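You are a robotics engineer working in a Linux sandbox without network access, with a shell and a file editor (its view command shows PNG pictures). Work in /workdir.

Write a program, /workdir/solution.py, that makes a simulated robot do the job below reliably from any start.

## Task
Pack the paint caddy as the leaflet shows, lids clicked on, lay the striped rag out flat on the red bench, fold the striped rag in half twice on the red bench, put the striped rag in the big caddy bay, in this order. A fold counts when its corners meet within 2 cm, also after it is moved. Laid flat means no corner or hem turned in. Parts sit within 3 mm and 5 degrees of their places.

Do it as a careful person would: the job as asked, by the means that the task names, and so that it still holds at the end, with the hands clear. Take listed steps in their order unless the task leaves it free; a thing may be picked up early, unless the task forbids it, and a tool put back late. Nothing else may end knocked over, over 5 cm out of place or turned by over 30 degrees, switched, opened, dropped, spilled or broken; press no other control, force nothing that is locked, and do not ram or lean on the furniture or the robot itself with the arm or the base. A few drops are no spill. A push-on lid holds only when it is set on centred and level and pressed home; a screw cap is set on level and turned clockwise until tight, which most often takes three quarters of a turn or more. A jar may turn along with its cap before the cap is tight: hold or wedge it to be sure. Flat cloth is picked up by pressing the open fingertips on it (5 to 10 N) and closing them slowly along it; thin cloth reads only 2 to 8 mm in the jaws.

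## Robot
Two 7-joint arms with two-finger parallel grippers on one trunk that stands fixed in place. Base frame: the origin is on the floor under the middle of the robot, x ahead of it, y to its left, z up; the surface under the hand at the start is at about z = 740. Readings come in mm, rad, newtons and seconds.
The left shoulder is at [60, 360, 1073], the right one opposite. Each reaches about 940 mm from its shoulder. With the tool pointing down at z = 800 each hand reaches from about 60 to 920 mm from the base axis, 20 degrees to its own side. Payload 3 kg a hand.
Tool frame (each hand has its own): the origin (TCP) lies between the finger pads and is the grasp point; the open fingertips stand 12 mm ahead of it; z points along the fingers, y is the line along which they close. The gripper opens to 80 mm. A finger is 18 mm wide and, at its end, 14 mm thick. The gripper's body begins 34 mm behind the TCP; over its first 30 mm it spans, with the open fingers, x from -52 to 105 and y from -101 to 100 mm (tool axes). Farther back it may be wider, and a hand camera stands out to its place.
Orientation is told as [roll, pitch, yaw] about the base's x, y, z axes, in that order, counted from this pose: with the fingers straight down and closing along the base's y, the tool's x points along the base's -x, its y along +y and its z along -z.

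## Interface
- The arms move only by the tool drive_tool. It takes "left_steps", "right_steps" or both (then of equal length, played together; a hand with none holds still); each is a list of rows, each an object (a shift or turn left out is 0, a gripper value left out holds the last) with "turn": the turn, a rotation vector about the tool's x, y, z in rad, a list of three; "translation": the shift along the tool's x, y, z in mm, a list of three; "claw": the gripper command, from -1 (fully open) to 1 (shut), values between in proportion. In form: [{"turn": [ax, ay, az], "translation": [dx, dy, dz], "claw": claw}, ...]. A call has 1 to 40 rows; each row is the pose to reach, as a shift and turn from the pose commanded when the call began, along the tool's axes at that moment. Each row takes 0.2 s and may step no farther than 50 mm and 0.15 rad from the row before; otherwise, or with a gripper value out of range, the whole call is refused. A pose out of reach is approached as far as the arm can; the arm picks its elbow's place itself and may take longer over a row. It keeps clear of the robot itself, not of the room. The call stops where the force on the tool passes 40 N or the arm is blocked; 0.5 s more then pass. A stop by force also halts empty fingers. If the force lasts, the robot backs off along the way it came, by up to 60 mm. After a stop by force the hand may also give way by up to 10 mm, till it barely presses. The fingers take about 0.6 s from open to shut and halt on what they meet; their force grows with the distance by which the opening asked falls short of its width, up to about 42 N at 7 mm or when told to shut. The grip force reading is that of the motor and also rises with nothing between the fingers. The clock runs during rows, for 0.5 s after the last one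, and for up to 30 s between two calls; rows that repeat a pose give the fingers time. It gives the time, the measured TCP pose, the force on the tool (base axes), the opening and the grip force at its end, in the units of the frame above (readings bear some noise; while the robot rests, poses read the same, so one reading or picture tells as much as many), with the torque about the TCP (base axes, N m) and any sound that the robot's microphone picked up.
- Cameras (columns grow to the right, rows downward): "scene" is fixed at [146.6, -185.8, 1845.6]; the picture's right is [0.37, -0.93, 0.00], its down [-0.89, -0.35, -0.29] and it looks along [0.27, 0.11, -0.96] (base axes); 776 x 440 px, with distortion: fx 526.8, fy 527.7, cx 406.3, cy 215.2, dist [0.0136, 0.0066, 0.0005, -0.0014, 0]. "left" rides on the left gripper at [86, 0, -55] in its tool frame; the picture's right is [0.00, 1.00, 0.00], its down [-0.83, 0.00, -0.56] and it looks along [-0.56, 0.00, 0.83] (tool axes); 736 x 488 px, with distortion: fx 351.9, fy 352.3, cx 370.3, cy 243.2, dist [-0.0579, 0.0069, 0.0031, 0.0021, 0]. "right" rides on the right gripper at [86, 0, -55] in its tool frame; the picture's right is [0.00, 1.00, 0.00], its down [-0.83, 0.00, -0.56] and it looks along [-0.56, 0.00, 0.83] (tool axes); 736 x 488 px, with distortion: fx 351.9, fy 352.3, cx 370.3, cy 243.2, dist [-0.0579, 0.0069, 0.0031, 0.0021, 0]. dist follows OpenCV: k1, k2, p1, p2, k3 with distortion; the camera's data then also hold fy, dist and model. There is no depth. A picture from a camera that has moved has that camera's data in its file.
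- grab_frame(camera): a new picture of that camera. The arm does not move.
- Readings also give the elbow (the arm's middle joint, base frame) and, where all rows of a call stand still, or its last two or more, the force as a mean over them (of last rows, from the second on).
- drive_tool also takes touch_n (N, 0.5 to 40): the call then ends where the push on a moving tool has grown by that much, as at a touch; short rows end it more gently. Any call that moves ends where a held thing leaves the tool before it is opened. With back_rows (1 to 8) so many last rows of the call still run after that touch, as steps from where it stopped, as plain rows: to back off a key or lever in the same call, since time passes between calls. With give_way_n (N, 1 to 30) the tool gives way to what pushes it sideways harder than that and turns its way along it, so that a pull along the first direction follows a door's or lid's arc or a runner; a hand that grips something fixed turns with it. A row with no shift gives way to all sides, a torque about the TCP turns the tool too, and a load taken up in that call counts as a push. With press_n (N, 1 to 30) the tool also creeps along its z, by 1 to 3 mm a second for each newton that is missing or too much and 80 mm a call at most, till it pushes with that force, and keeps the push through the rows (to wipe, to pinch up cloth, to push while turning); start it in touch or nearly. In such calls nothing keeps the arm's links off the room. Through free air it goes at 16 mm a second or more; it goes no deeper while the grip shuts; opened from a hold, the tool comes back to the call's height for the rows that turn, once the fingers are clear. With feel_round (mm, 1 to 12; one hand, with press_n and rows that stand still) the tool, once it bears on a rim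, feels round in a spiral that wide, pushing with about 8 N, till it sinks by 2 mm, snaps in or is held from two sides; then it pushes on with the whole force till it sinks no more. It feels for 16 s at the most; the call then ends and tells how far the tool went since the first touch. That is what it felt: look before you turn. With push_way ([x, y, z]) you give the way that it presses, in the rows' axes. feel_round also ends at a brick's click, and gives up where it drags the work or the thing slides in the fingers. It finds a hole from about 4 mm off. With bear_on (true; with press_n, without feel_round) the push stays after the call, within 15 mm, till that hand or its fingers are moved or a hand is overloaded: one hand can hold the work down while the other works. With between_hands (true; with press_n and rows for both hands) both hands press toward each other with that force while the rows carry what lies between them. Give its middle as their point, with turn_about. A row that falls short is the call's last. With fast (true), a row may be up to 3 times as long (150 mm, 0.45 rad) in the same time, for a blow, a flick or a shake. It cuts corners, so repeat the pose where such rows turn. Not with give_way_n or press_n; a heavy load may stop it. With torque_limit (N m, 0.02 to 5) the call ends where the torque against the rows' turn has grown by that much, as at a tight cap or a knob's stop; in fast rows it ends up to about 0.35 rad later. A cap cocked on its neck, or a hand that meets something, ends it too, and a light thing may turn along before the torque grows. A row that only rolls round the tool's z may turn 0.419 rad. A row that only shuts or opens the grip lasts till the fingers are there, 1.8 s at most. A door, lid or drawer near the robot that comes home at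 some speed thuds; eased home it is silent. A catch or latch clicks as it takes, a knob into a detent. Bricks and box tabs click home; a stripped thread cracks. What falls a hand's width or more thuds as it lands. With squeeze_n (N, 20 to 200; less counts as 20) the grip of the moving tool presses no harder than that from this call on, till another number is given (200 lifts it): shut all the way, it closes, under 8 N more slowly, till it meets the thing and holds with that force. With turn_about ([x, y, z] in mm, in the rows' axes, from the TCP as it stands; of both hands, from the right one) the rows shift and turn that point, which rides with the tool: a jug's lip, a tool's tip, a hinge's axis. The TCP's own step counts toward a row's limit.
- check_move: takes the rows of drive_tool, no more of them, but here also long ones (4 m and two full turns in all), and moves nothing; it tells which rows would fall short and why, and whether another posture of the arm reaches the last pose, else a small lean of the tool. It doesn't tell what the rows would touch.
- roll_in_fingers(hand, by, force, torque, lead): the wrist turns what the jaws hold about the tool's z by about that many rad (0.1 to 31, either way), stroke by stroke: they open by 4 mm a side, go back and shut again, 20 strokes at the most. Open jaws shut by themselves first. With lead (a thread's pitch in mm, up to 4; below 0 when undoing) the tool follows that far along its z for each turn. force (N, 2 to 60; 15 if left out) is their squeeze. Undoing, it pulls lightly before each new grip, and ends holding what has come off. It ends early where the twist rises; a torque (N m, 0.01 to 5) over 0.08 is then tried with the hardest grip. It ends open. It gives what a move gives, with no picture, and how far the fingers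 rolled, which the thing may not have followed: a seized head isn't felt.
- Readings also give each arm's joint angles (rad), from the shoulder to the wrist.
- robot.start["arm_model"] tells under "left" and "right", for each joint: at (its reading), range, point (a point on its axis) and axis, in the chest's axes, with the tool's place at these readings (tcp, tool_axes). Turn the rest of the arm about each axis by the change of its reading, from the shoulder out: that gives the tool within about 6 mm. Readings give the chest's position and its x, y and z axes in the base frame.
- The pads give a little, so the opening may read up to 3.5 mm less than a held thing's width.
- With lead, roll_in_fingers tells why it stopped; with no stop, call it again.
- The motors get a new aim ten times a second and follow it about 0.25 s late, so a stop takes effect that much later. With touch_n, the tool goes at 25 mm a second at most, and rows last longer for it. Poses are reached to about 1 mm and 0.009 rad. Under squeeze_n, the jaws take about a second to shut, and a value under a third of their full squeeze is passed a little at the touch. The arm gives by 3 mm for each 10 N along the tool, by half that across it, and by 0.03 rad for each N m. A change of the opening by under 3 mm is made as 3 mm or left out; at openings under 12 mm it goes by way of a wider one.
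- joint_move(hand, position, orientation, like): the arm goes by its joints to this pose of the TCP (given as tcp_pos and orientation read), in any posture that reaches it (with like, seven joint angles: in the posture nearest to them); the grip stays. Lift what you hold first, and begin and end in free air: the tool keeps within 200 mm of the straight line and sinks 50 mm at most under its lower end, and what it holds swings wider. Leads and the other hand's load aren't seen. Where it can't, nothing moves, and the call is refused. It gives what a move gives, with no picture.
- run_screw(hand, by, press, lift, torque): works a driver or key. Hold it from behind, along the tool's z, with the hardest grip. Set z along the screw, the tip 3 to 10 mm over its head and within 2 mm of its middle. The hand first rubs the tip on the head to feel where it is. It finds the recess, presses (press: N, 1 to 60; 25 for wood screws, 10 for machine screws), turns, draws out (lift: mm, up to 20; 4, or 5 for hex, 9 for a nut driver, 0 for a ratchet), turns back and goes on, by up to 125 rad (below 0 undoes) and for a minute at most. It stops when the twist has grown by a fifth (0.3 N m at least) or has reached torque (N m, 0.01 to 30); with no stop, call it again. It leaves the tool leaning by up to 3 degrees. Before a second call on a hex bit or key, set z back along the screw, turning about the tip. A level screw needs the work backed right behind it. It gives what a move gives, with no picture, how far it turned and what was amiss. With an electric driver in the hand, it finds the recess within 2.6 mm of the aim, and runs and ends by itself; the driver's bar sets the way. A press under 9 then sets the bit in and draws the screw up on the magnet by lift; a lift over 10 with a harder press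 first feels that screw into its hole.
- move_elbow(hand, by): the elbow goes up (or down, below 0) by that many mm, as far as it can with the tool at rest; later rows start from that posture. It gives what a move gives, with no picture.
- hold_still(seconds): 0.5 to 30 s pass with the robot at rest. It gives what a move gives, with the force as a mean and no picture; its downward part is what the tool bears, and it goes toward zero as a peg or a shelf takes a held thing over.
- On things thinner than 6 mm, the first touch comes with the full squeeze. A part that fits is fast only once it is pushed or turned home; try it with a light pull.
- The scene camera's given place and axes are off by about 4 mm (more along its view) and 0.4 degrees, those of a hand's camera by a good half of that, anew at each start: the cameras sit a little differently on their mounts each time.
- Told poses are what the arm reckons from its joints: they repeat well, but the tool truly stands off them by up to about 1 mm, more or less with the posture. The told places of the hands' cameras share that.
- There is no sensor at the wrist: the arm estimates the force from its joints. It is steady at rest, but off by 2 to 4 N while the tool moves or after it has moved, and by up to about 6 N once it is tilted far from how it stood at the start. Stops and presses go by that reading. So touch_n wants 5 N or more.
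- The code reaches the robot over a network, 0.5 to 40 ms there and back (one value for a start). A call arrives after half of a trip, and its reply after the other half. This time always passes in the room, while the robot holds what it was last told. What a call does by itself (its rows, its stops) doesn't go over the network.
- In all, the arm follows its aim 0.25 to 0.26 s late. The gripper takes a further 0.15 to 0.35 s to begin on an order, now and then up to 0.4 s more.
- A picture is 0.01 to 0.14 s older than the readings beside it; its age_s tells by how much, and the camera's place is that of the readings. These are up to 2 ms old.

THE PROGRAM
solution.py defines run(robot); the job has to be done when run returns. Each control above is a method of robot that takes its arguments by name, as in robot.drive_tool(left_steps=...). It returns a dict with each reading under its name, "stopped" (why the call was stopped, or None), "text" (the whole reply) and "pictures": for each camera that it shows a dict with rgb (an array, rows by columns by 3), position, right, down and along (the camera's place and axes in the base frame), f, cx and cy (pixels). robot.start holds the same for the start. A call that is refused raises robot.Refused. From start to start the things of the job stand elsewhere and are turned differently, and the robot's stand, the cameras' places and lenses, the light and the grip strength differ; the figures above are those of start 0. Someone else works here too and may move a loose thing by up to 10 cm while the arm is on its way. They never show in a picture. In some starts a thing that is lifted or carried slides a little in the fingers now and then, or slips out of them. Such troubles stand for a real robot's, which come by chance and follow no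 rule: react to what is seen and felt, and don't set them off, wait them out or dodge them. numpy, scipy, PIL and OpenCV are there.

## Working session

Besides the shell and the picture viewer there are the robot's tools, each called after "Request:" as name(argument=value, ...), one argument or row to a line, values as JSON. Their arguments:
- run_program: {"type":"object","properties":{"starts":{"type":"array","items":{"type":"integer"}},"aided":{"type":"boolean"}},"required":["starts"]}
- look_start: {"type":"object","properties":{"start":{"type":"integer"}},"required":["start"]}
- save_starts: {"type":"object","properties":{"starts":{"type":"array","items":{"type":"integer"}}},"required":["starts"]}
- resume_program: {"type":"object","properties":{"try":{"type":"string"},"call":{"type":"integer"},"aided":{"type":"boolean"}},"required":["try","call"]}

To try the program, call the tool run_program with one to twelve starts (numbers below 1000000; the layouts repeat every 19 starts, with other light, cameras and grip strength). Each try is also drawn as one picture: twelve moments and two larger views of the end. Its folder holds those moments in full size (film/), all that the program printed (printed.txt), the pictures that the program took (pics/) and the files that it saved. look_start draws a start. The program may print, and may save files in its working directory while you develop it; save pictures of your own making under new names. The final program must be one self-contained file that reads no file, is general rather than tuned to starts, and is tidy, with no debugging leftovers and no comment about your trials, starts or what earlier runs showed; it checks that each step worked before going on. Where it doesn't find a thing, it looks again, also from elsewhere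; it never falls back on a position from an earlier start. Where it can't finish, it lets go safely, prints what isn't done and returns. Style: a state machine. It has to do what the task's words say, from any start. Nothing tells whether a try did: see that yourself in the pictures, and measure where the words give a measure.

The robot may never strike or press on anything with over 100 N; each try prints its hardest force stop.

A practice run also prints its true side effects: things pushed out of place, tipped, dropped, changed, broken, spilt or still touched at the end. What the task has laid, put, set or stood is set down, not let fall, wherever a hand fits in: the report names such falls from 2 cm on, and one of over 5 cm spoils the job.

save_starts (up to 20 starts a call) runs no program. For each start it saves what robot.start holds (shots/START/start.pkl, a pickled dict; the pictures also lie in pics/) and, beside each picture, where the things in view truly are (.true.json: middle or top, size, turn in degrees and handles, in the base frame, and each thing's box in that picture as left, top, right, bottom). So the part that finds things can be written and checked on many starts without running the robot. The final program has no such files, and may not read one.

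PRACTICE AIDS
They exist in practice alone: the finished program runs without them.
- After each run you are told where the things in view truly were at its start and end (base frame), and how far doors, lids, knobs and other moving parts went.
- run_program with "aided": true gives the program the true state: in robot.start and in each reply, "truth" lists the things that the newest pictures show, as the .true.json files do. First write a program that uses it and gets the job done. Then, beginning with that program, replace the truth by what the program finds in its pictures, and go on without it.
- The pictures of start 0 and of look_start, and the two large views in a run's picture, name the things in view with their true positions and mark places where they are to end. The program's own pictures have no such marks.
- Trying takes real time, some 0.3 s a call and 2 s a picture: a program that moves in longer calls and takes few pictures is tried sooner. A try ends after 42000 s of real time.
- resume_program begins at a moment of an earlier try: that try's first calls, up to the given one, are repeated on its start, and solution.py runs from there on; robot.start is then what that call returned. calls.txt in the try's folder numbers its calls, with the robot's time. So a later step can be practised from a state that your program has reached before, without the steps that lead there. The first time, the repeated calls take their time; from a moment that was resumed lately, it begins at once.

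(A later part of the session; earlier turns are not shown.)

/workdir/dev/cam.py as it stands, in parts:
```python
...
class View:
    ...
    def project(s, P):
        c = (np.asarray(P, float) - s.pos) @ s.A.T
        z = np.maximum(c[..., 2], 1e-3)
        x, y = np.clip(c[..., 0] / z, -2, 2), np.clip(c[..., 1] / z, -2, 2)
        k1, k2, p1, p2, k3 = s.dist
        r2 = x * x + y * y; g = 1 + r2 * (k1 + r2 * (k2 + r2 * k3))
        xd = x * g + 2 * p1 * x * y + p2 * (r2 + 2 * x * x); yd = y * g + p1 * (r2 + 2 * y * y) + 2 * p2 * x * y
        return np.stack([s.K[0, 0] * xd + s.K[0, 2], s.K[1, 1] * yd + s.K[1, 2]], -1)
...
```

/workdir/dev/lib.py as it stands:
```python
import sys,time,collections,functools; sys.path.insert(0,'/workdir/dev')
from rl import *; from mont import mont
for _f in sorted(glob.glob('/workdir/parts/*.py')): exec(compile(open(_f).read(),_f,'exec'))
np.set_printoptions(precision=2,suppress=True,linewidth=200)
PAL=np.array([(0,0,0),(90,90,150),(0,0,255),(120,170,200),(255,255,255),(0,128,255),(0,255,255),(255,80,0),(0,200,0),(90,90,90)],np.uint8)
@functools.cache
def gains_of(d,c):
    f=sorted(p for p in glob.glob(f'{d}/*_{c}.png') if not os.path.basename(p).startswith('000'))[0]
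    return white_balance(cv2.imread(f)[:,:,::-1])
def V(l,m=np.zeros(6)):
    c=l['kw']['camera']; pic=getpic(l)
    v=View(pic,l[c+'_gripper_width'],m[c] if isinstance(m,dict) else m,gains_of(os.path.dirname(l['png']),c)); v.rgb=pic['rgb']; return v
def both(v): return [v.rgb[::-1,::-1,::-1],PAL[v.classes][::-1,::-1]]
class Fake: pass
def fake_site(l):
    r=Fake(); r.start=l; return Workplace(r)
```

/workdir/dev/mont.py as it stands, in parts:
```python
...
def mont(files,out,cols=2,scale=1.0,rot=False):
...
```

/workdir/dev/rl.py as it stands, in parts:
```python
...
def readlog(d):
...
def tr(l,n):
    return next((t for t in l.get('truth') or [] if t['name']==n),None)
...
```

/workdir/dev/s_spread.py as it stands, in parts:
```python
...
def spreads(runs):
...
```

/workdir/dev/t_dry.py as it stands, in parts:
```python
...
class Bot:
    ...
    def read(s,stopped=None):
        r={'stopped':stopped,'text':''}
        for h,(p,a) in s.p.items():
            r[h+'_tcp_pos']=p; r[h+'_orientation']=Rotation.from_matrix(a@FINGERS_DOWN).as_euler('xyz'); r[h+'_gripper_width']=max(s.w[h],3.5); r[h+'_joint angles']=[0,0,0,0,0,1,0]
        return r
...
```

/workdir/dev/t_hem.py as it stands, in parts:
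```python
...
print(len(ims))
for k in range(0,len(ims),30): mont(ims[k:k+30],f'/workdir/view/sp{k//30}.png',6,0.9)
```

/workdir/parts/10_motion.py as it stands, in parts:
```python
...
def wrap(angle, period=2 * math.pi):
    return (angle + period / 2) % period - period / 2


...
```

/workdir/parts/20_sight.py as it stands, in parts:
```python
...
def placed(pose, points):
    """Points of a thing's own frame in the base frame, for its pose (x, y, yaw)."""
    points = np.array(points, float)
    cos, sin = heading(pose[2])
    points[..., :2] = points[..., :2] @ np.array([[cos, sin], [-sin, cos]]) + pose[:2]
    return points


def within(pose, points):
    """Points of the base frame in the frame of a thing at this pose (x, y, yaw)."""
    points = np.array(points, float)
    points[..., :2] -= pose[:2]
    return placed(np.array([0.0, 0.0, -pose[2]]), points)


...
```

```bash
cd /workdir/dev && cat v_fail.py s_spread.py; V=1 python3 s_spread.py 062 | cut -c1-220 | head -130
```

```text
import re
from lib import *
ims=[]
for d in sorted(glob.glob(f'/workdir/data/{sys.argv[1]}_start*')):
    L={l['n']:l for l in readlog(d)}; T=open(d+'/printed.txt').read().split('\n'); blocks=[]
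    for line in T:
        if line.startswith('=='): blocks.append([line.split()[1]])
        m=re.match(r'\s+#(\d+) ',line)
        if m and blocks and L.get(int(m.group(1)),{}).get('call')=='grab_frame': blocks[-1].append(L[int(m.group(1))])
    for i,B in enumerate(blocks[:-1]):
        if B[0]=='READ_RAG' and blocks[i-1][0]=='SMOOTH_RAG' and blocks[i+1][0] in('SPREAD_RAG','HANG_RAG') and len(B)>1:
            l=B[1]; t=tr(l,'striped rag'); v=V(l)
            c=np.array(t['own_corners'],float)
            mid,size,deg=cv2.minAreaRect(c[:,:2].astype(np.float32)); a=np.radians(deg)+(np.pi/2 if size[0]>size[1] else 0); a=wrap(a,np.pi)
            fr=np.array([*c[:,:2].mean(0),a]); xs,ys=np.arange(185,-185,-1.4),np.arange(260,-260,-1.4)
            loc=np.stack(np.meshgrid(xs,ys,indexing='ij'),-1); w=placed(fr,loc.reshape(-1,2)); cells=np.c_[w,np.full(len(w),743.)]
            px=v.project(cells).reshape(loc.shape).astype(np.float32)
            im=cv2.remap(v.rgb[:,:,::-1].copy(),px[...,0],px[...,1],cv2.INTER_LINEAR)
            for k,q in enumerate(within(fr,c)):
                p=(int((260-q[1])/1.4),int((185-q[0])/1.4)); cv2.circle(im,p,3,(0,255,0),1); cv2.putText(im,f'{k}:{q[2]-740:.0f}',(p[0]-20,p[1]+(18 if q[0]<0 else -8)),0,0.45,(0,255,255),1)
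            cv2.putText(im,f"{d[-3:]} #{l['n']} {t['lies_open']}",(120,14),0,0.5,(255,255,255),1)
            ims.append(im)
print(len(ims))
for k in range(0,len(ims),20): mont(ims[k:k+20],f'/workdir/view/sp{k//20}.png',5,1.0)
from lib import *
import re,ast
def spreads(runs):
  out=[]
  for run in runs:
    for d in sorted(glob.glob(f'/workdir/data/{run}_start*')):
      L={l['n']:l for l in readlog(d)}; T=open(d+'/printed.txt').read().split('\n'); s=d.split('start')[1]; n=0; A=None; prev=''; cur=''; cycle=0; lastheld=None
      for line in T:
        m=re.match(r'\s+#(\d+) ',line)
        if m:
            n=int(m.group(1))
            if L.get(n,{}).get('call')=='grab_frame': lastpic=n
        if line.startswith('=='):
            cur=line.split()[1]
            if cur in('SPREAD_RAG','HANG_RAG','FOLD_ONCE','RECOVER') and A: A['ok']=cur=='FOLD_ONCE'; out+=[A]*(len(A['states'])>0); A=None
            if cur=='FOLD_ONCE': cycle+=1
            if cur=='SPREAD_RAG': A=dict(run=run,s=s,n=n,prev=prev,cycle=cycle,states=[],quads=[])
            if cur in('SPREAD_RAG','SPAN_RAG','FOLD_ONCE'): prev=cur
        if A and line.startswith('RAG over'):
            l=L[n]; fr=between(np.array(l['right_tcp_pos']),np.array(l['left_tcp_pos'])); t=tr(l,'striped rag'); A['way']=-int(np.sign(within(fr,np.array(t['centre'],float))[0])); A['fr']=fr
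            c=np.array(t['own_corners'],float); A['held']=[int(np.linalg.norm(c-l[h+'_tcp_pos'],axis=1).argmin()) for h in HANDS]; A['w']=[l[h+'_gripper_width'] for h in HANDS]
        if A and 'fr' in A and line.startswith('QUAD'):
            t=tr(L[lastpic],'striped rag')
            if t: A['states'].append((np.array(t['own_corners'],float),t['lies_open'])); A['quads'].append(line); A['last']=lastpic
  return out
def describe(c):
    # inward deficits of each corner against the best rigid rectangle
    a,b=c[1]-c[0],c[3]-c[0]; face=int(np.sign(a[0]*b[1]-a[1]*b[0]))
    R=np.array([(-1,-1),(1,-1),(1,1),(-1,1)])*(144,213*face)
    best=min((least_squares(lambda f:(within(f,c[:,:2])-R).ravel(),[*c[:,:2].mean(0),bearing(c[1]+c[2]-c[0]-c[3])],loss='cauchy',f_scale=4) for _ in (0,)),key=lambda r:r.cost)
    return face,-(within(best.x,c[:,:2])-R)*np.sign(R),c[:,2]-740
if __name__=='__main__':
  S=spreads(sys.argv[1:]); res=collections.defaultdict(list)
  for A in S:
    face,d,z=describe(A['states'][-1][0]); A['face']=face
    key=('first' if A['prev']!='SPREAD_RAG' else 're',tuple(sorted(A['held'])),face); res[key].append(A['ok'])
    if os.environ.get('V'): print(A['s'],A['last'],A['cycle'],A['prev'][:4],'held',A['held'],'face',f'{face:2d}','way',f"{A['way']:2d}",'OK' if A['ok'] else '--',A['states'][-1][1],' | '.join(f'{x:3.0f} {y:3.0f} z{h:2.0f}' for (x,y),h in zip(d,z)))
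  for k,v in sorted(res.items()): print(k,sum(v),len(v))
211 310 0 SPAN held [3, 0] face -1 way  1 OK 0.98   0  -8 z 9 |   3   1 z 1 |  -2  -6 z 1 |   0   1 z11
211 517 1 SPAN held [3, 0] face -1 way  1 -- 0.83  -1   1 z 2 |  -0   1 z 1 | 124  38 z 1 |  44   7 z27
211 545 1 SPRE held [3, 0] face  1 way -1 -- 0.89  40   2 z 5 |  20   0 z18 |   2  -0 z12 |   6   6 z 1
211 591 1 SPRE held [2, 1] face -1 way -1 OK 0.99  -1  -3 z 1 |  -0  -1 z 1 |  -2  -7 z 1 |  -1  -2 z11
211 835 2 SPAN held [1, 2] face  1 way -1 -- 0.4   0 139 z18 | 182 134 z18 |   0   0 z20 |  54 122 z 1
211 922 2 SPAN held [1, 2] face  1 way -1 -- 0.84   0  -2 z10 |  52   2 z 3 |  58   7 z 1 |  34  -1 z 1
213 320 0 SPAN held [2, 1] face  1 way  1 OK 1.0  -2  -2 z 1 |  -2  -5 z 1 |  -2  -2 z 9 |  -3  -3 z 1
213 564 1 SPAN held [1, 2] face  1 way -1 OK 0.97   2  -6 z 1 |   2   2 z 9 |  -1   2 z10 |  -1  -4 z 7
213 867 2 SPAN held [3, 0] face -1 way  1 -- 0.97  -1  -3 z10 |  31  30 z 1 |  -0  -3 z 8 |   2   1 z 1
213 913 2 SPRE held [3, 0] face  1 way -1 OK 0.97  -1  -6 z 1 |  14   3 z18 |   0  -1 z 1 |   3   1 z16
214 416 0 SPAN held [1, 2] face -1 way  1 -- 0.98  -1  -1 z 1 |   0   1 z 8 |  -1  -3 z 5 |  13  12 z 1
214 444 0 SPRE held [1, 2] face  1 way -1 -- 0.86   1   1 z 1 |  45   9 z24 |   1   5 z12 |  50  32 z13
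214 491 0 SPRE held [0, 3] face -1 way -1 -- 0.98  -1  -2 z10 |  -0   0 z 9 |  -1  -2 z 3 |  32  37 z 6
214 539 0 SPRE held [1, 2] face  1 way -1 -- 0.99  -7  -2 z 1 |   1   2 z 1 |  -0  -3 z 4 |   3   3 z22
214 596 0 SPAN held [0, 3] face -1 way -1 -- 0.9   0  16 z 6 |  40   1 z13 |   0   0 z 7 |  41   2 z25
214 642 0 SPRE held [1, 2] face  1 way -1 OK 0.99  -2  -7 z 1 |   0   1 z 1 |  -2  -6 z 3 |   0   1 z 9
214 833 1 SPAN held [0, 3] face  1 way  1 -- 0.99  -0  -3 z 1 |  14  18 z 1 |  -4 -11 z 1 |  -1   0 z 6
214 880 1 SPRE held [0, 3] face -1 way -1 OK 0.99  -0  -6 z12 |   6   1 z12 |  -4  -3 z 8 |   0   2 z 8
216 322 0 SPAN held [2, 1] face  1 way  1 -- 0.91  -2  -0 z 1 |  -1  -0 z 2 |  -1  -3 z22 |  68   1 z 1
216 368 0 SPRE held [2, 1] face -1 way -1 OK 0.99  -2  -9 z 9 |  -0   1 z12 |  -1  -2 z 1 |   1   1 z 1
216 731 1 SPAN held [3, 0] face  1 way -1 OK 0.97   1  -5 z 1 |   8  -2 z 1 |   1  -4 z 9 |   1  -2 z12
216 873 2 SPAN held [3, 0] face  1 way -1 -- 0.88 107  12 z 4 |   1  -1 z 1 |   0  -2 z 3 |  13   6 z16
217 305 0 SPAN held [3, 0] face  1 way -1 OK 0.99  -0  -3 z 4 |   2   1 z 1 |  -4  -7 z 8 |  -0   1 z 1
217 442 1 SPAN held [2, 1] face -1 way -1 -- 0.84   0   1 z 1 |  86   8 z16 |   1  12 z 1 |  32   1 z23
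217 492 1 SPRE held [3, 0] face  1 way -1 -- 0.99  -0  -9 z 9 |  15   7 z 1 |  -2  -0 z12 |  -0   1 z 1
217 542 1 SPRE held [3, 0] face  1 way -1 -- 1.0  -0 -11 z 7 |  15   6 z 1 |  -2  -0 z12 |  -0   1 z 1
217 593 1 SPRE held [3, 0] face  1 way -1 -- 1.0  -1  -5 z 9 |  15   5 z 1 |  -2  -1 z12 |  -0   1 z 1
217 680 1 SPAN held [2, 1] face -1 way -1 OK 0.99   2  -7 z 1 |   2   3 z15 |  -1   1 z 1 |  -1  -1 z13
217 730 2 FOLD held [3, 0] face  1 way -1 OK 0.99   2  -4 z13 |   2  -3 z 1 |  -2  -3 z 9 |  -2  -5 z 1
217 850 3 SPAN held [1, 2] face  1 way -1 -- 0.98  -0  -3 z 8 |   2   2 z 4 |  -2  -7 z14 |  36   9 z 1
217 900 3 SPRE held [1, 2] face  1 way -1 OK 1.0  -2  -6 z 8 |  -3  -4 z 1 |   1  -3 z12 |   1  -3 z 1
218 322 0 SPAN held [2, 1] face -1 way -1 OK 0.98  -2  -3 z 5 |   1  14 z17 |  -1  -6 z 6 |   1   1 z 3
218 417 1 SPAN held [0, 3] face -1 way -1 -- 0.87   1  70 z14 |   1  67 z10 |   1  47 z 7 |  34   0 z25
218 444 1 SPRE held [0, 3] face  1 way  1 -- 0.89  -3  63 z 1 |  -2  66 z 5 |  -3  -0 z 5 |  -2  17 z 3
218 472 1 SPRE held [0, 3] face -1 way -1 -- 0.9   1  28 z13 |   1  50 z10 |  19   1 z11 |   1  54 z24
218 500 1 SPRE held [1, 2] face  1 way -1 -- 0.91  -1   2 z 1 |  -3  32 z 3 |  27   8 z 1 |  -0  49 z 1
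218 603 1 SPAN held [0, 3] face -1 way -1 -- 0.84   1  36 z13 |  82   0 z 1 |   1   4 z 1 |  85 -10 z27
218 649 1 SPRE held [1, 2] face  1 way -1 -- 0.98   0  -0 z 5 |   8   0 z 1 |   0  -5 z12 |  10   2 z21
218 677 1 SPRE held [0, 3] face -1 way -1 -- 0.83   0  21 z24 |  83  17 z 1 |   0   1 z 1 |  72  17 z32
218 705 1 SPRE held [1, 2] face  1 way -1 -- 0.93  56   0 z 2 |   1  -1 z 3 |  17  -7 z17 |   2  11 z16
218 763 1 SPAN held [0, 3] face -1 way -1 -- 0.87   1   8 z20 |  52  -1 z16 |  21  -0 z 1 |  62   1 z14
218 809 1 SPRE held [1, 2] face  1 way -1 -- 0.97  -1  -7 z 1 |   8  11 z 1 |  -0  -4 z12 |   5   2 z 5
218 837 1 SPRE held [0, 3] face -1 way -1 -- 0.88   1   9 z31 |  42   1 z 4 |   1   8 z 1 |  27  19 z36
218 884 1 SPRE held [1, 2] face  1 way -1 -- 0.97  -2  -4 z 4 |  13   6 z 1 |  -1  -3 z12 |   3   2 z 8
218 941 1 SPAN held [0, 3] face -1 way -1 -- 0.82  22  50 z28 |  82   8 z 9 |   1   2 z 1 |  74   0 z25
219 292 0 SPAN held [2, 1] face  1 way  1 -- 0.95   5  -3 z 1 |   3   2 z15 |   1   2 z17 |  26  -3 z 1
219 319 0 SPRE held [3, 0] face -1 way  1 -- 0.95   0  -8 z13 |  22  -1 z 1 |   1  -4 z 1 |   7  -1 z15
219 365 0 SPRE held [3, 0] face  1 way -1 OK 0.98   1  -4 z 1 |   2  -1 z11 |  -0  -7 z11 |   0  -1 z 1
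219 505 1 SPAN held [3, 0] face  1 way -1 -- 0.87   2  26 z 1 |  21  -5 z12 |   2  -1 z14 |  36  -1 z28
219 552 1 SPRE held [2, 1] face -1 way -1 OK 0.98  -1  -2 z 5 |  -1  -2 z 1 |  -1  -2 z 1 |  -1  -2 z 7
219 693 2 SPAN held [2, 1] face -1 way -1 -- 0.88   0  -3 z 4 |  62  31 z13 |   1  27 z26 |  25  -3 z 7
219 739 2 SPRE held [3, 0] face  1 way -1 -- 0.97  -1  -4 z 2 |  43  36 z 1 |  -2  -1 z 8 |  -0  -1 z 6
219 766 2 SPRE held [3, 0] face -1 way  1 -- 0.92  -0  -5 z 3 |  50  19 z 1 |   1  -0 z 1 |   2  -1 z14
219 794 2 SPRE held [3, 0] face  1 way -1 -- 0.88   0  21 z27 |  55   2 z 1 |   1  11 z11 |  33   1 z32
219 852 2 SPAN held [0, 3] face -1 way -1 -- 0.93   1   3 z13 |  31   3 z12 |   6   4 z 1 |   2   3 z15
219 880 2 SPRE held [0, 3] face  1 way  1 -- 0.88   0  17 z21 |  48   2 z 1 |   1  11 z13 |  26   1 z31
220 479 0 SPAN held [1, 2] face -1 way  1 -- 0.78  28   1 z 7 |   1   1 z13 |  76  18 z22 |  86   1 z10
220 524 0 SPRE held [0, 3] face  1 way  1 -- 0.99   0  -7 z 6 |  23  12 z 1 |  -3   0 z 1 |  -2  -1 z 3
220 570 0 SPRE held [0, 3] face -1 way -1 -- 0.97  -1  -4 z 1 |  19   1 z18 |  -1  -3 z 1 |   1   1 z12
220 615 0 SPRE held [0, 3] face  1 way  1 OK 0.99   0  -4 z 7 |   0  -2 z 1 |  -2  -3 z 1 |  -2  -6 z 1
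220 877 1 SPAN held [0, 3] face -1 way -1 -- 0.89  -0  26 z28 |  62  19 z11 |   0   0 z 9 |  32  10 z21
222 312 0 SPAN held [1, 2] face  1 way -1 -- 0.98  -3  -2 z 1 |   0   1 z10 |  -1  -4 z14 |  18  15 z 1
222 376 0 SPRE held [0, 3] face -1 way -1 OK 1.0  -2  -4 z11 |  -0   0 z 1 |   1  -9 z 1 |   3  -0 z15
222 646 1 SPAN held [1, 2] face  1 way -1 -- 0.9   2   9 z 1 |  11   2 z16 |  27   8 z31 |  54   1 z 1
222 674 1 SPRE held [0, 3] face -1 way -1 -- 0.94  -0  -0 z16 |  34  -1 z 1 |   0  -6 z 1 |  20   0 z17
222 702 1 SPRE held [0, 3] face -1 way -1 -- 0.95   0  -3 z12 |  14  -0 z 1 |  -0  -8 z 1 |  19  -0 z14
222 730 1 SPRE held [0, 3] face -1 way -1 -- 0.93   1   4 z 4 |   1 -10 z 1 |   1  -1 z 1 |  19   7 z12
222 788 1 SPAN held [3, 0] face  1 way -1 -- 0.87   1  17 z 5 |  50  -0 z12 |   3   1 z12 |  13  -0 z 1
222 834 1 SPRE held [2, 1] face -1 way -1 OK 0.98  -3  -1 z 3 |  -0   1 z 4 |  -1  -5 z 1 |   1   2 z10
223 289 0 SPAN held [2, 1] face  1 way  1 -- 0.79  14   0 z 1 |   1  40 z14 |  98  32 z13 |   0  61 z 2
223 334 0 SPRE held [3, 0] face -1 way  1 OK 0.98  -1  -1 z 8 |  -0  -1 z 1 |   1  -4 z17 |   2   1 z17
223 517 1 SPAN held [0, 3] face -1 way -1 -- 0.83  -0  -0 z 5 |  62   5 z 1 |  -0  15 z 9 |  94  33 z12
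223 563 1 SPRE held [1, 2] face  1 way -1 -- 0.96   1   2 z 1 |  31   2 z18 |   2   4 z 1 |  11   9 z 1
223 608 1 SPRE held [1, 2] face -1 way  1 -- 0.98  -2  -2 z11 |   1   6 z 1 |  -2  -3 z10 |  15   3 z24
223 658 1 SPRE held [1, 2] face  1 way -1 -- 0.99  -0 -10 z 1 |   2   0 z 8 |  -0  -3 z 1 |  12  16 z 1
223 775 1 SPAN held [0, 3] face -1 way -1 -- 0.81   1   1 z 5 |  42   2 z 1 |   1   7 z 6 |  84  15 z 4
223 803 1 SPRE held [1, 2] face  1 way -1 -- 0.95   1   1 z 2 |  20   2 z11 |   1   2 z17 |  31  18 z 1
223 831 1 SPRE held [0, 3] face -1 way -1 -- 0.93  16  -0 z17 |   3  16 z 4 |  65  -1 z 1 |   1   1 z14
223 858 1 SPRE held [0, 3] face  1 way  1 -- 0.9  22  -2 z22 |  24   2 z12 |   0   2 z11 |   0  -1 z 1
223 916 1 SPAN held [2, 1] face -1 way -1 -- 0.92  -0  -6 z 9 |  64   4 z 5 |   1   1 z 7 |  11  -1 z15
224 377 0 SPAN held [2, 1] face -1 way -1 -- 0.93   2   9 z 7 |   0  -3 z 5 |   3   0 z 1 |  54  -1 z12
224 422 0 SPRE held [3, 0] face  1 way -1 -- 0.84  71   2 z13 |   0  -4 z10 |   0  -4 z14 |  70   7 z14
224 477 0 SPRE held [2, 1] face -1 way -1 OK 0.99  -2  -4 z 8 |   1   1 z 2 |  -0  -4 z 1 |   2   1 z13
224 723 1 SPAN held [1, 2] face  1 way -1 -- 0.81  -1   1 z 3 |  -1   2 z10 |  81   4 z 2 |  54  33 z 1
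224 751 1 SPRE held [0, 3] face -1 way -1 -- 0.89   0  17 z 9 |  32  -1 z 1 |  -0  -6 z 3 |  59   8 z19
224 802 1 SPRE held [1, 2] face  1 way -1 -- 0.98  -2  -2 z 1 |   1   3 z11 |  -1 -11 z10 |  13   9 z 1
224 852 1 SPRE held [0, 3] face -1 way -1 OK 0.99  -0  -1 z13 |  -1  -3 z 1 |  -0  -9 z 1 |  -1  -2 z12
225 307 0 SPAN held [2, 1] face -1 way -1 -- 0.82  36   0 z 1 |  77   1 z 3 |   0   1 z 3 |  61   0 z 1
225 335 0 SPRE held [3, 0] face  1 way -1 -- 0.87 113  -0 z 3 |  27  -1 z 1 |  38  -3 z 1 |   1  33 z16
225 364 0 SPRE held [2, 1] face -1 way -1 -- 0.8   2   2 z 1 | 105  -4 z 2 |   2  27 z 2 |  78  -1 z 1
225 393 0 SPRE held [2, 1] face  1 way  1 -- 0.85   2   1 z13 |  75  -1 z 1 |   3   6 z 1 |  42  -5 z15
225 449 0 SPAN held [1, 2] face -1 way  1 -- 0.81  -0  -2 z 9 |  74  11 z 2 |  -0  18 z 5 |  62  -1 z 1
225 498 0 SPRE held [0, 3] face  1 way  1 -- 0.97  -1  -8 z 5 |  28  28 z 1 |  -1  -7 z 1 |   1   1 z12
225 546 0 SPRE held [0, 3] face -1 way -1 -- 0.98  -0 -10 z 5 |   7   2 z 2 |  -2  -2 z12 |   0   7 z 2
225 595 0 SPRE held [0, 3] face  1 way  1 OK 0.98  -3  -9 z 9 |  -0   0 z 8 |  -2  -4 z 1 |  -0   1 z11
225 840 1 SPAN held [2, 1] face  1 way  1 -- 0.84  54   1 z 3 |   1  33 z 5 |  87  -0 z39 |   1   2 z 1
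225 889 1 SPRE held [3, 0] face -1 way  1 OK 0.99  -0  -1 z 7 |  -1  -4 z 1 |   6  -2 z19 |   2  -2 z10
('first', (0, 3), -1) 1 12
('first', (0, 3), 1) 3 7
('first', (1, 2), -1) 2 10
('first', (1, 2), 1) 2 12
('re', (0, 3), -1) 5 18
('re', (0, 3), 1) 4 17
('re', (1, 2), -1) 5 7
('re', (1, 2), 1) 2 14
```

```bash
cd /workdir/dev && cat > v_fail2.py <<'E'
import re
from lib import *
from s_spread import spreads, describe
ims=[]
for A in spreads(sys.argv[1:]):
    if A['ok']: continue
    d=f"/workdir/data/{A['run']}_start{A['s']}"; L={l['n']:l for l in readlog(d)}
    l=L[A['last']]; t=tr(l,'striped rag'); v=V(l)
    c=np.array(t['own_corners'],float)
    fr=A['fr']; fr=np.array([*placed(fr,(-A['way']*125,0)),fr[2]]); 
    if A['way']<0: fr[2]+=np.pi
    xs,ys=np.arange(185,-185,-1.6),np.arange(250,-250,-1.6)
    loc=np.stack(np.meshgrid(xs,ys,indexing='ij'),-1); w=placed(fr,loc.reshape(-1,2)); cells=np.c_[w,np.full(len(w),743.)]
    px=v.project(cells).reshape(loc.shape).astype(np.float32)
    im=cv2.remap(v.rgb[:,:,::-1].copy(),px[...,0],px[...,1],cv2.INTER_LINEAR)
    for k,q in enumerate(within(fr,c)):
        p=(int((250-q[1])/1.6),int((185-q[0])/1.6)); cv2.circle(im,p,3,(0,255,0),1); cv2.putText(im,f'{k}:{q[2]-740:.0f}',(p[0]-20,p[1]+(18 if q[0]<0 else -8)),0,0.45,(0,255,255),1)
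    cv2.putText(im,f"{d[-3:]} #{l['n']} {A['prev'][:4]} w{A['way']}",(70,14),0,0.5,(255,255,255),1)
    ims.append(im)
print(len(ims))
for k in range(0,len(ims),30): mont(ims[k:k+30],f'/workdir/view/sp{k//30}.png',6,1.0)
E
time python3 v_fail2.py 062
```

```text
73
real	0m17.767s
user	0m23.188s
sys	0m0.256s
```

View /workdir/view/sp0.png

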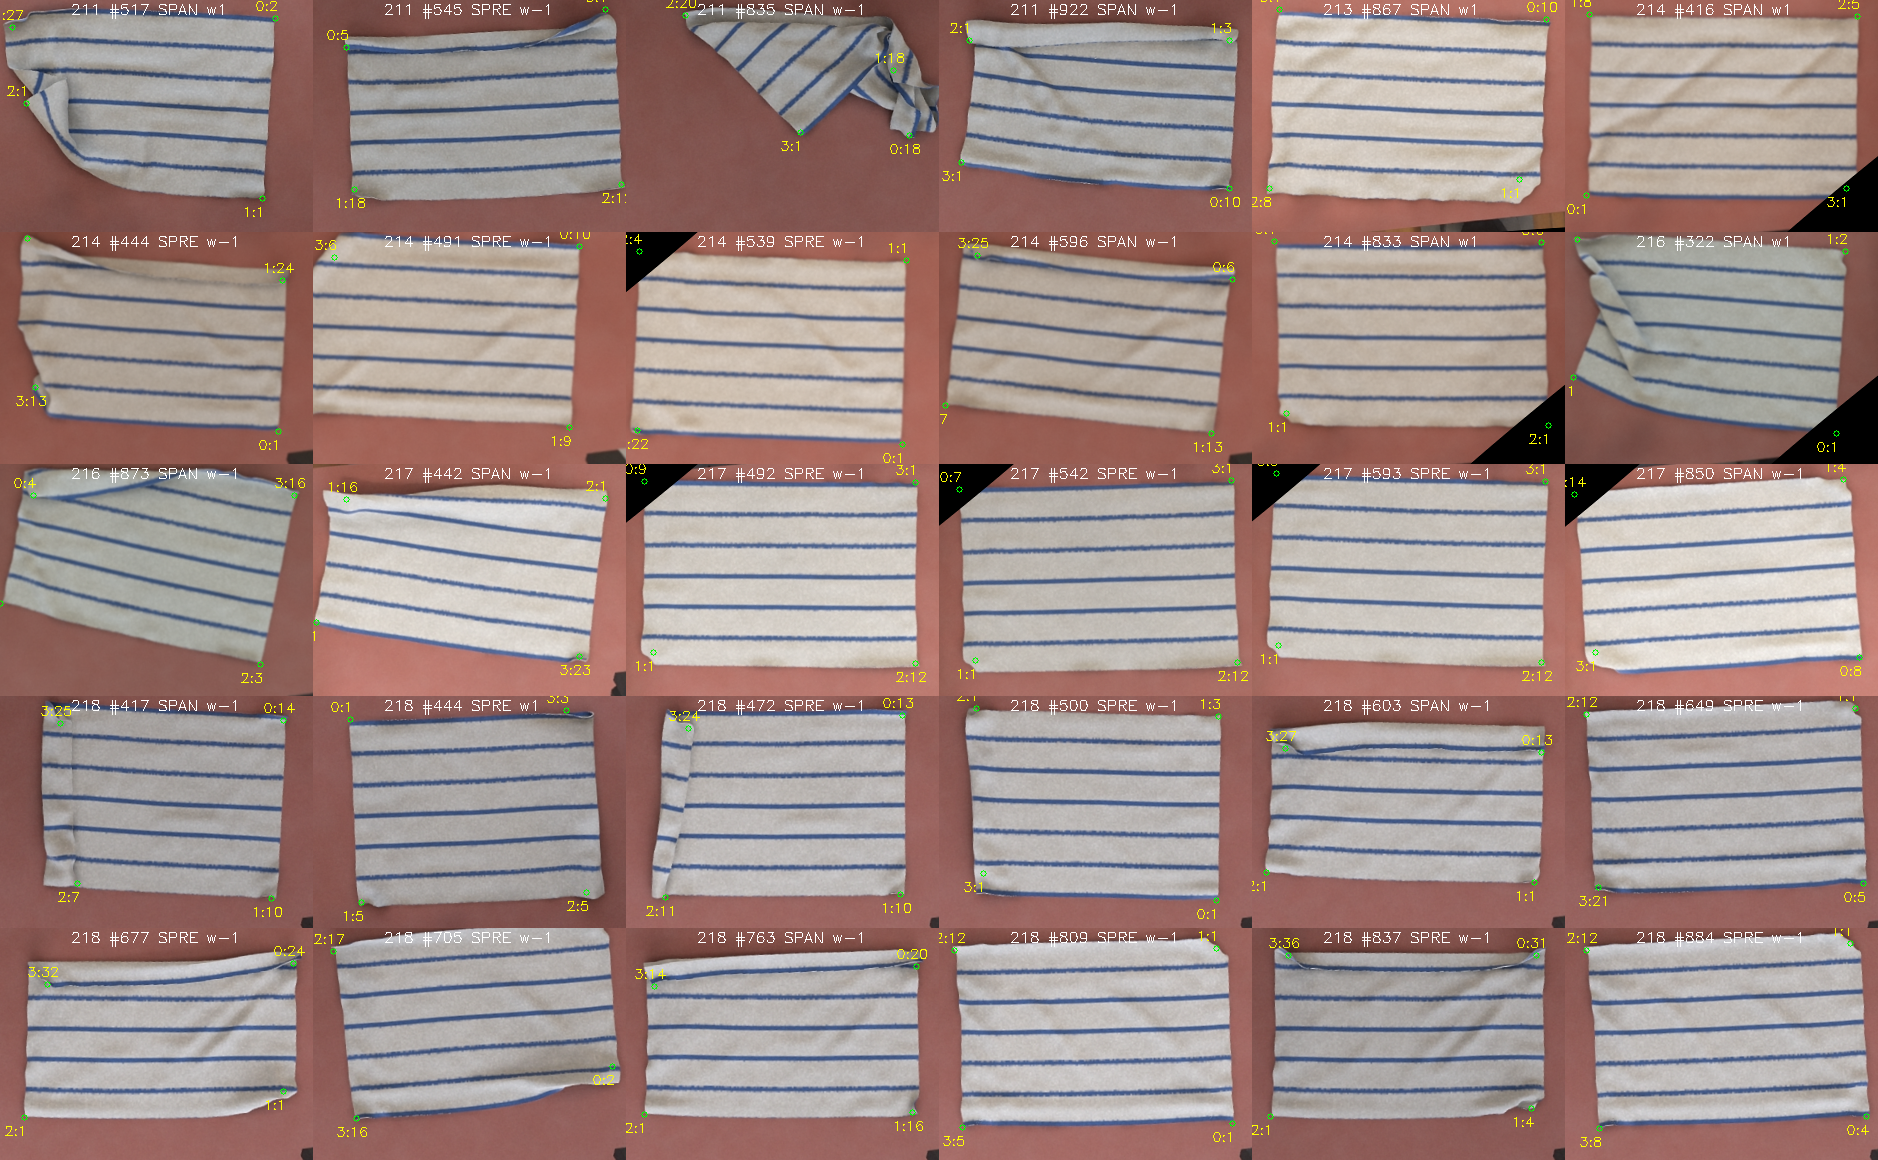

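View /workdir/view/sp1.png

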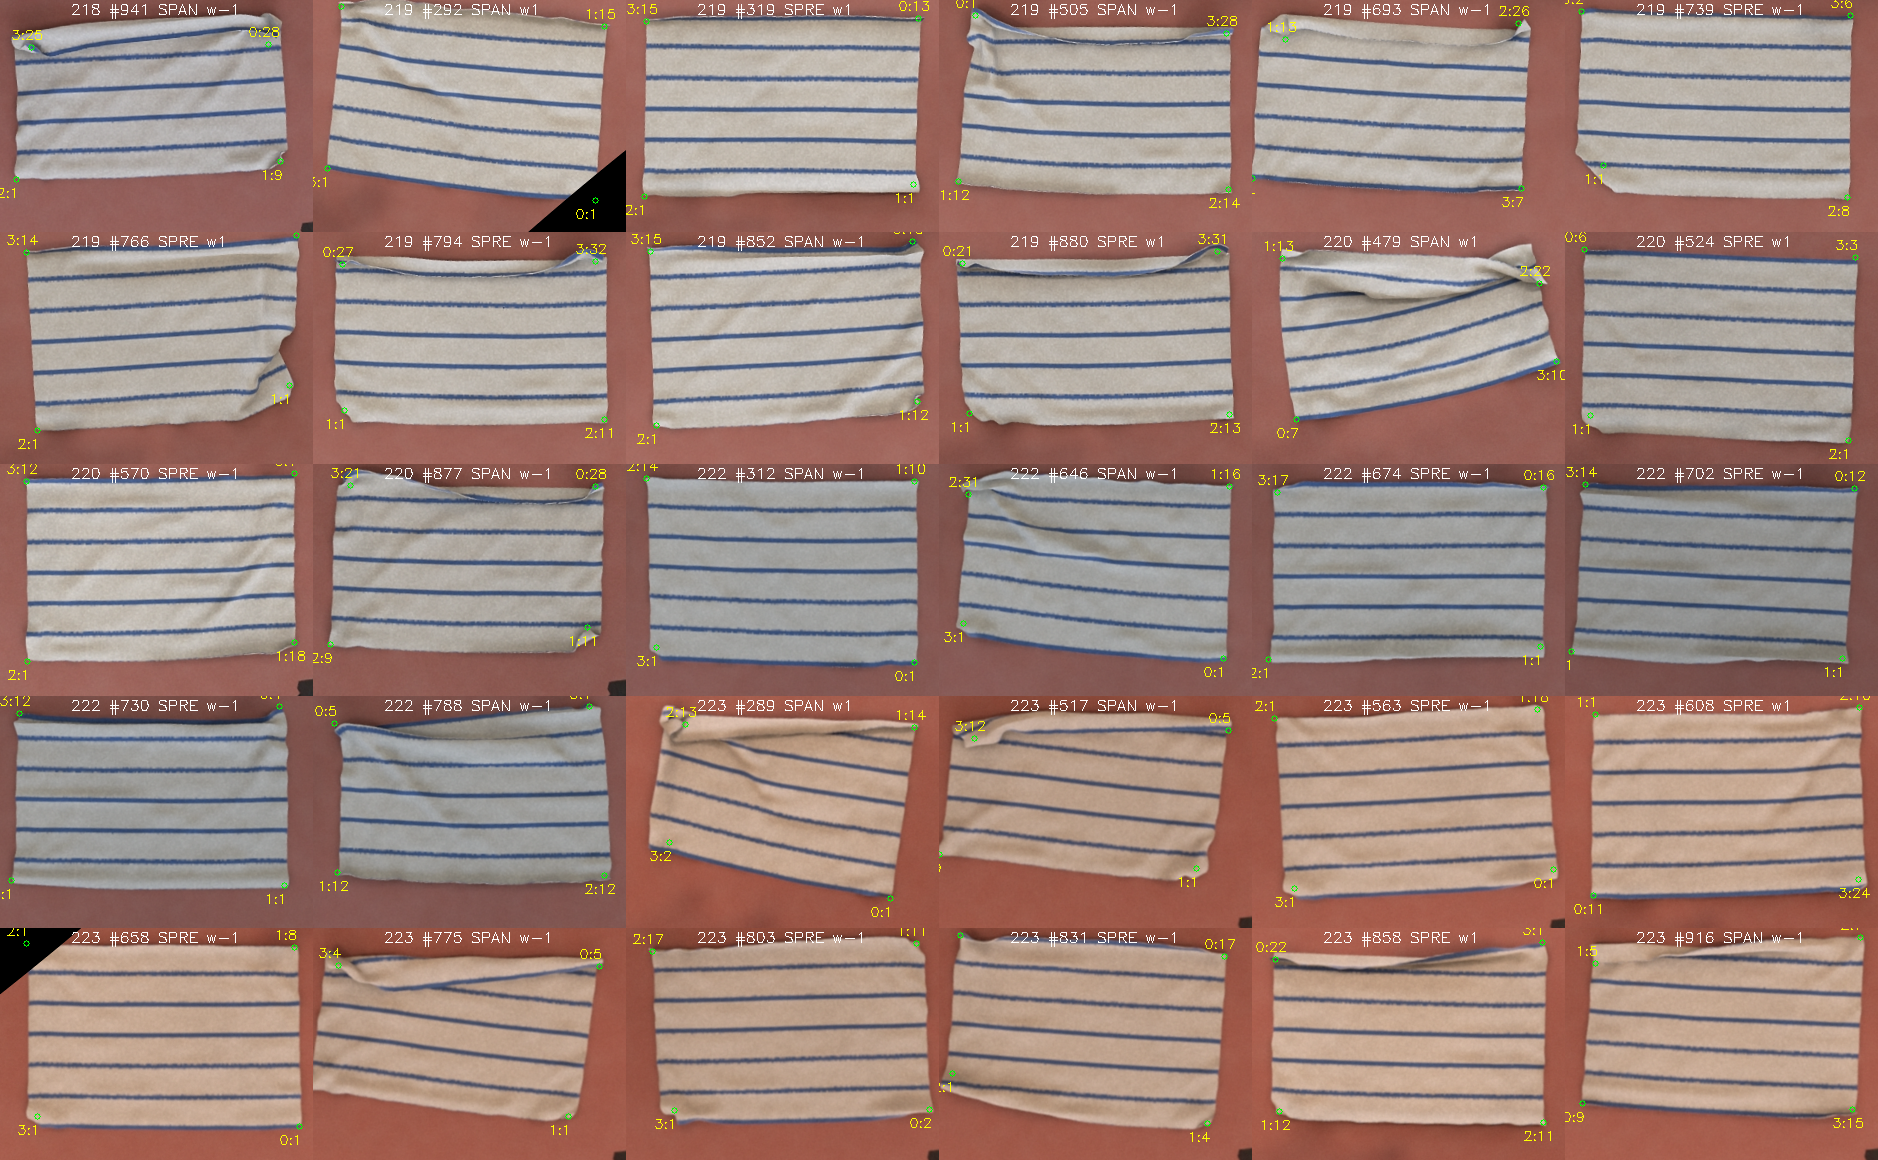

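```bash
cd /workdir/dev && diff 50_rag_061.py.txt ../parts/50_rag.py | head -150; cat s_sm.py | head -40
```

```text
21c21
< NEAT_MISFIT, MOST_LIFTS = 17.8, 80
---
> NEAT_MISFIT, MOST_LIFTS = 17.8, 170
104,105c104
<         self.tips, self.strokes = [], []
<         self.held_at, self.smoothed, self.facing = np.zeros(2), 0, -1
---
>         self.tips, self.smoothed, self.facing = [], False, -1
141,142c140,145
<         """A hand and its pose for a pinch at a spot, with the first of these leans that will do; else nothing."""
<         choices = ({hand: (at(spot, PINCH_Z), attitude(yaw, -lean))} for lean in leans)
---
>         """A hand and its pose for a pinch at a spot, with the first of these leans that will do; else nothing.
> 
>         Leans that leave the wrist straight come last, as the arm then presses unsteadily.
>         """
>         choices = sorted(({hand: (at(spot, PINCH_Z), attitude(yaw, -lean))} for lean in leans),
>                          key=lambda poses: abs(wrist_bend(hand, *poses[hand])) < 0.08)
248c251
<         self.spot, self.held_at = placed(lane, footprint.mean(axis=0)), lane[:2]
---
>         self.spot = placed(lane, footprint.mean(axis=0))
304,307c307,308
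<         neat, hems = self.is_neat(), self.outline.hems(self.held_at)
<         share = self.outline.area / (RAG_LONG * RAG_SHORT)
<         if hems and share > 0.85 and self.smoothed < (1 if neat else 3 if self.has_size() else 2):
<             self.strokes = self.smoothed and self.blunt_corners() or self.outline.wanting(*hems[0], not self.smoothed)
---
>         neat = self.is_neat()
>         if self.folds == 0 and self.has_size() and not self.smoothed:
309c310
<         if self.folds == 2 and share < 0.35 and not self.smoothed:
---
>         if self.folds == 2 and self.outline.area < 0.35 * RAG_LONG * RAG_SHORT and not self.smoothed:
314c315
<         return self.begin_anew(hems)
---
>         return self.begin_anew()
316c317
<     def begin_anew(self, hems):
---
>     def begin_anew(self):
322c323
<         return State.SPREAD_RAG if self.spreads < 4 and self.take_edge(hems) else State.HANG_RAG
---
>         return State.SPREAD_RAG if self.spreads < 4 and self.take_edge() else State.HANG_RAG
326,328c327,331
<         self.corners = self.outline.corners(self.yaw if self.folds else None)
<         return (self.has_size() and not self.blunt_corners()
<                 and self.outline.area > 0.97 * side_lengths(self.corners).mean(axis=1).prod()
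---
>         outline = self.outline
>         corners = self.corners = outline.corners(self.yaw if self.folds else None)
>         return (self.has_size() and outline.gaps(corners).max() < NEAT_GAPS[self.folds]
>                 and outline.area > 0.97 * side_lengths(corners).mean(axis=1).prod()
>                 and (self.folds > 0 or outline.bluntness(corners).max() < 24)
335,341d337
<     def blunt_corners(self):
<         """Where an outline of the right size falls short of its corners, each with its outward way."""
<         corners, outline = self.corners, self.outline
<         blunt = (outline.gaps(corners) > NEAT_GAPS[self.folds]) | (outline.bluntness(corners) > 24) & (self.folds == 0)
<         return [(corner + 4 * way, -way) for corner in corners[blunt & self.has_size()]
<                 for way in [outline.inward(corner)]]
< 
369,371c365,367
<     def take_edge(self, hems):
<         """Pinch both ends of the first of these long edges that is in reach; false if none is."""
<         for right, left, way in hems[:2]:
---
>     def take_edge(self):
>         """Pinch both ends of a long edge that lies open; false if there is none in reach."""
>         for right, left, way in self.outline.hems()[:2]:
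463c459
<         self.smoothed = 0
---
>         self.smoothed = False
476,497d471
<     def iron(self, poses, outward):
<         """Press the fingertips on the cloth and spread them: the inner one stays and holds it, the outer one smooths it."""
<         arms, way = self.arms, at(outward, 0)
<         for hand, (place, axes) in poses.items():
<             poses.update(tilted({hand: (place, axes)}, outward, 0.012 - axes[2, 1] * np.sign(axes[:, 1] @ way)))
<         self.press_on(poses, 12, 6)
<         gaps = [12, 12, *np.linspace(12, JAW, 10), JAW, JAW]
<         arms.play({hand: [(arms.aim[hand][0] + way * (lag - 12) / 2, axes, gap) for gap, lag in zip(gaps, [12, *gaps])]
<                    for hand, (_, axes) in poses.items()}, press_n=6)
< 
<     def stroke(self, spot, outward):
<         """Stroke outward to a spot with the shut fingertips just above the cloth, and press it down there."""
<         arms = self.arms
<         choices = (self.pinch_pose(hand, spot - 12 * outward, yaw) for hand in HANDS for yaw in (0.0, -0.8, 0.8))
<         for hand, (place, axes) in first_of(choices).items():
<             place = place + UP * (BENCH_Z + 7.5 - lowest_of_hand(place, axes, 0))
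<             start = place - at(75 * outward, 0)
<             self.site.go(hand, start + 45 * UP, axes, opening=0)
<             arms.travel({hand: [(start, axes), (place, axes)]}, speed=90)
<             arms.move(hand, place - 7 * UP, touch_n=6)
<             arms.move(hand, place + 45 * UP)
< 
499,510c473,483
<         """Stroke over each corner or hem that stands up or is turned over; iron what that has not opened."""
<         arms, self.smoothed = self.arms, self.smoothed + 1
<         for spot, outward in self.strokes:
<             yaws = sorted(wrap(bearing(outward) + np.array([-1, 1]) * math.pi / 2), key=abs) * (self.smoothed > 1)
<             poses = first_of(self.pinch_pose(hand, spot - 50 * outward, yaw) for yaw in yaws for hand in HANDS)
<             for hand, (place, axes) in poses.items():
<                 place = place - at(32 * outward, 0)
<                 self.site.go(hand, place + 50 * UP, axes, opening=12)
<                 self.iron({hand: (place, axes)}, outward)
<                 arms.move(hand, arms.aim[hand][0] + 55 * UP)
<             if not poses:
<                 self.stroke(spot, outward)
---
>         """Stroke outward over each corner with the shut fingertips just above the cloth, and press it down."""
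>         arms, self.smoothed = self.arms, True
>         for corner, outward in zip(self.corners, pointing(self.corners)):
>             choices = (self.pinch_pose(hand, corner - 16 * outward, yaw) for hand in HANDS for yaw in (0.0, -0.8, 0.8))
>             for hand, (place, axes) in first_of(choices).items():
>                 place = place + UP * (BENCH_Z + 7.5 - lowest_of_hand(place, axes, 0))
>                 start = place - at(75 * outward, 0)
>                 self.site.go(hand, start + 45 * UP, axes, opening=0)
>                 arms.travel({hand: [(start, axes), (place, axes)]}, speed=90)
>                 arms.move(hand, place - 7 * UP, touch_n=6)
>                 arms.move(hand, place + 45 * UP)
559c532
<             return self.begin_anew(self.outline.hems(self.held_at))
---
>             return self.begin_anew()
575,576c548,549
<         self.stroke_hem(lane, grips, FOLD_INSETS[folds], onward)
<         self.spot, self.smoothed, self.slides = placed(lane, (half / 2 - onward, 0)), 0, 0
---
>         self.iron_hem(lane, grips, FOLD_INSETS[folds], onward)
>         self.spot, self.smoothed, self.slides = placed(lane, (half / 2 - onward, 0)), False, 0
581,583c554,559
<     def stroke_hem(self, lane, grips, inset, onward):
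<         """Iron both corners of a hem that has just been laid down, and draw them on."""
<         arms, outward = self.arms, -heading(lane[2])
---
>     def iron_hem(self, lane, grips, inset, onward):
>         """Smooth both corners of a hem that has just been laid down, and draw them on.
> 
>         The fingertips press on the cloth and spread: the inner one stays and holds it, the outer one strokes it.
>         """
>         arms, outward = self.arms, at(-heading(lane[2]), 0)
586c562,567
<         self.iron(poses, outward)
---
>         for hand, (place, axes) in poses.items():
from lib import *
import re
for a in sys.argv[2:]:
    s,n=a.split('#'); n=int(n); d=f'/workdir/data/{sys.argv[1]}_start{s}'
    L=readlog(d); st={}; cur=''
    for line in open(d+'/printed.txt'):
        if line.startswith('=='): cur=line.split()[1]
        m=re.match(r'\s+#(\d+) ',line)
        if m: st[int(m.group(1))]=cur
    i=n
    while st.get(i)!='SPREAD_RAG': i-=1
    print(a); prev=None
    for l in L:
        if i<l['n']<=n:
            c=np.array(tr(l,'striped rag')['own_corners'])-(0,0,740)
            if l['call']=='grab_frame': print('  look',c.round().astype(int).tolist())
            elif l['kw'].get('touch_n'):
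                h='left' if 'left_steps' in l['kw'] else 'right'; p=np.array(l[h+'_tcp_pos']); k=np.linalg.norm(c[:,:2]-p[:2],axis=1).argmin()
                print('    press',h[0],p.round().astype(int),k,c[k].round().astype(int),'z before',round(prev[h+'_tcp_pos'][2],1))
        prev=l
```

```bash
cd /workdir/dev && cat > v_iron.py <<'E'
import re
from lib import *
from s_spread import describe
ims=[]
def pic(l,fr,txt):
    t=tr(l,'striped rag'); v=V(l); c=np.array(t['own_corners'],float)
    xs,ys=np.arange(185,-185,-1.6),np.arange(250,-250,-1.6)
    loc=np.stack(np.meshgrid(xs,ys,indexing='ij'),-1); w=placed(fr,loc.reshape(-1,2)); cells=np.c_[w,np.full(len(w),743.)]
    px=v.project(cells).reshape(loc.shape).astype(np.float32)
    im=cv2.remap(v.rgb[:,:,::-1].copy(),px[...,0],px[...,1],cv2.INTER_LINEAR)
    for k,q in enumerate(within(fr,c)):
        p=(int((250-q[1])/1.6),int((185-q[0])/1.6)); cv2.circle(im,p,3,(0,255,0),1); cv2.putText(im,f'{k}:{q[2]-740:.0f}',(p[0]-20,p[1]+(18 if q[0]<0 else -8)),0,0.45,(0,255,255),1)
    cv2.putText(im,txt,(70,14),0,0.5,(255,255,255),1)
    return im
if __name__=='__main__':
  for d in sorted(glob.glob(f'/workdir/data/{sys.argv[1]}_start*')):
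    L={l['n']:l for l in readlog(d)}; T=open(d+'/printed.txt').read().split('\n'); B=[]
    for line in T:
        if line.startswith('=='): B.append(dict(s=line.split()[1],pics=[],q=None))
        m=re.match(r'\s+#(\d+) ',line)
        if m and B and L.get(int(m.group(1)),{}).get('call')=='grab_frame': B[-1]['pics'].append(L[int(m.group(1))])
        if line.startswith('QUAD'): B[-1]['q']=line
    for i,b in enumerate(B[:-3]):
        if b['s']=='SPREAD_RAG' and B[i+1]['s']=='READ_RAG' and B[i+2]['s']=='SMOOTH_RAG':
            l=B[i+1]['pics'][0]; t=tr(l,'striped rag')
            if t['lies_open']>0.95: continue
            j=i+1
            while j+2<len(B) and B[j+1]['s']=='SMOOTH_RAG' and B[j+2]['pics']: j+=2
            c=np.array(t['own_corners'],float)
            mid,size,deg=cv2.minAreaRect(c[:,:2].astype(np.float32)); a=np.radians(deg)+(np.pi/2 if size[0]>size[1] else 0); fr=np.array([*c[:,:2].mean(0),wrap(a,np.pi)])
            ims+=[pic(l,fr,f"{d[-3:]} #{l['n']}"),pic(B[j]['pics'][0],fr,f"after {(j-i)//2} {B[min(j+1,len(B)-1)]['s'][:6]}")]
  print(len(ims))
  for k in range(0,len(ims),30): mont(ims[k:k+30],f'/workdir/view/sp{k//30}.png',6,1.0)
E
time python3 v_iron.py 061
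```

```text
46
real	0m2.997s
user	0m4.676s
sys	0m0.104s
```

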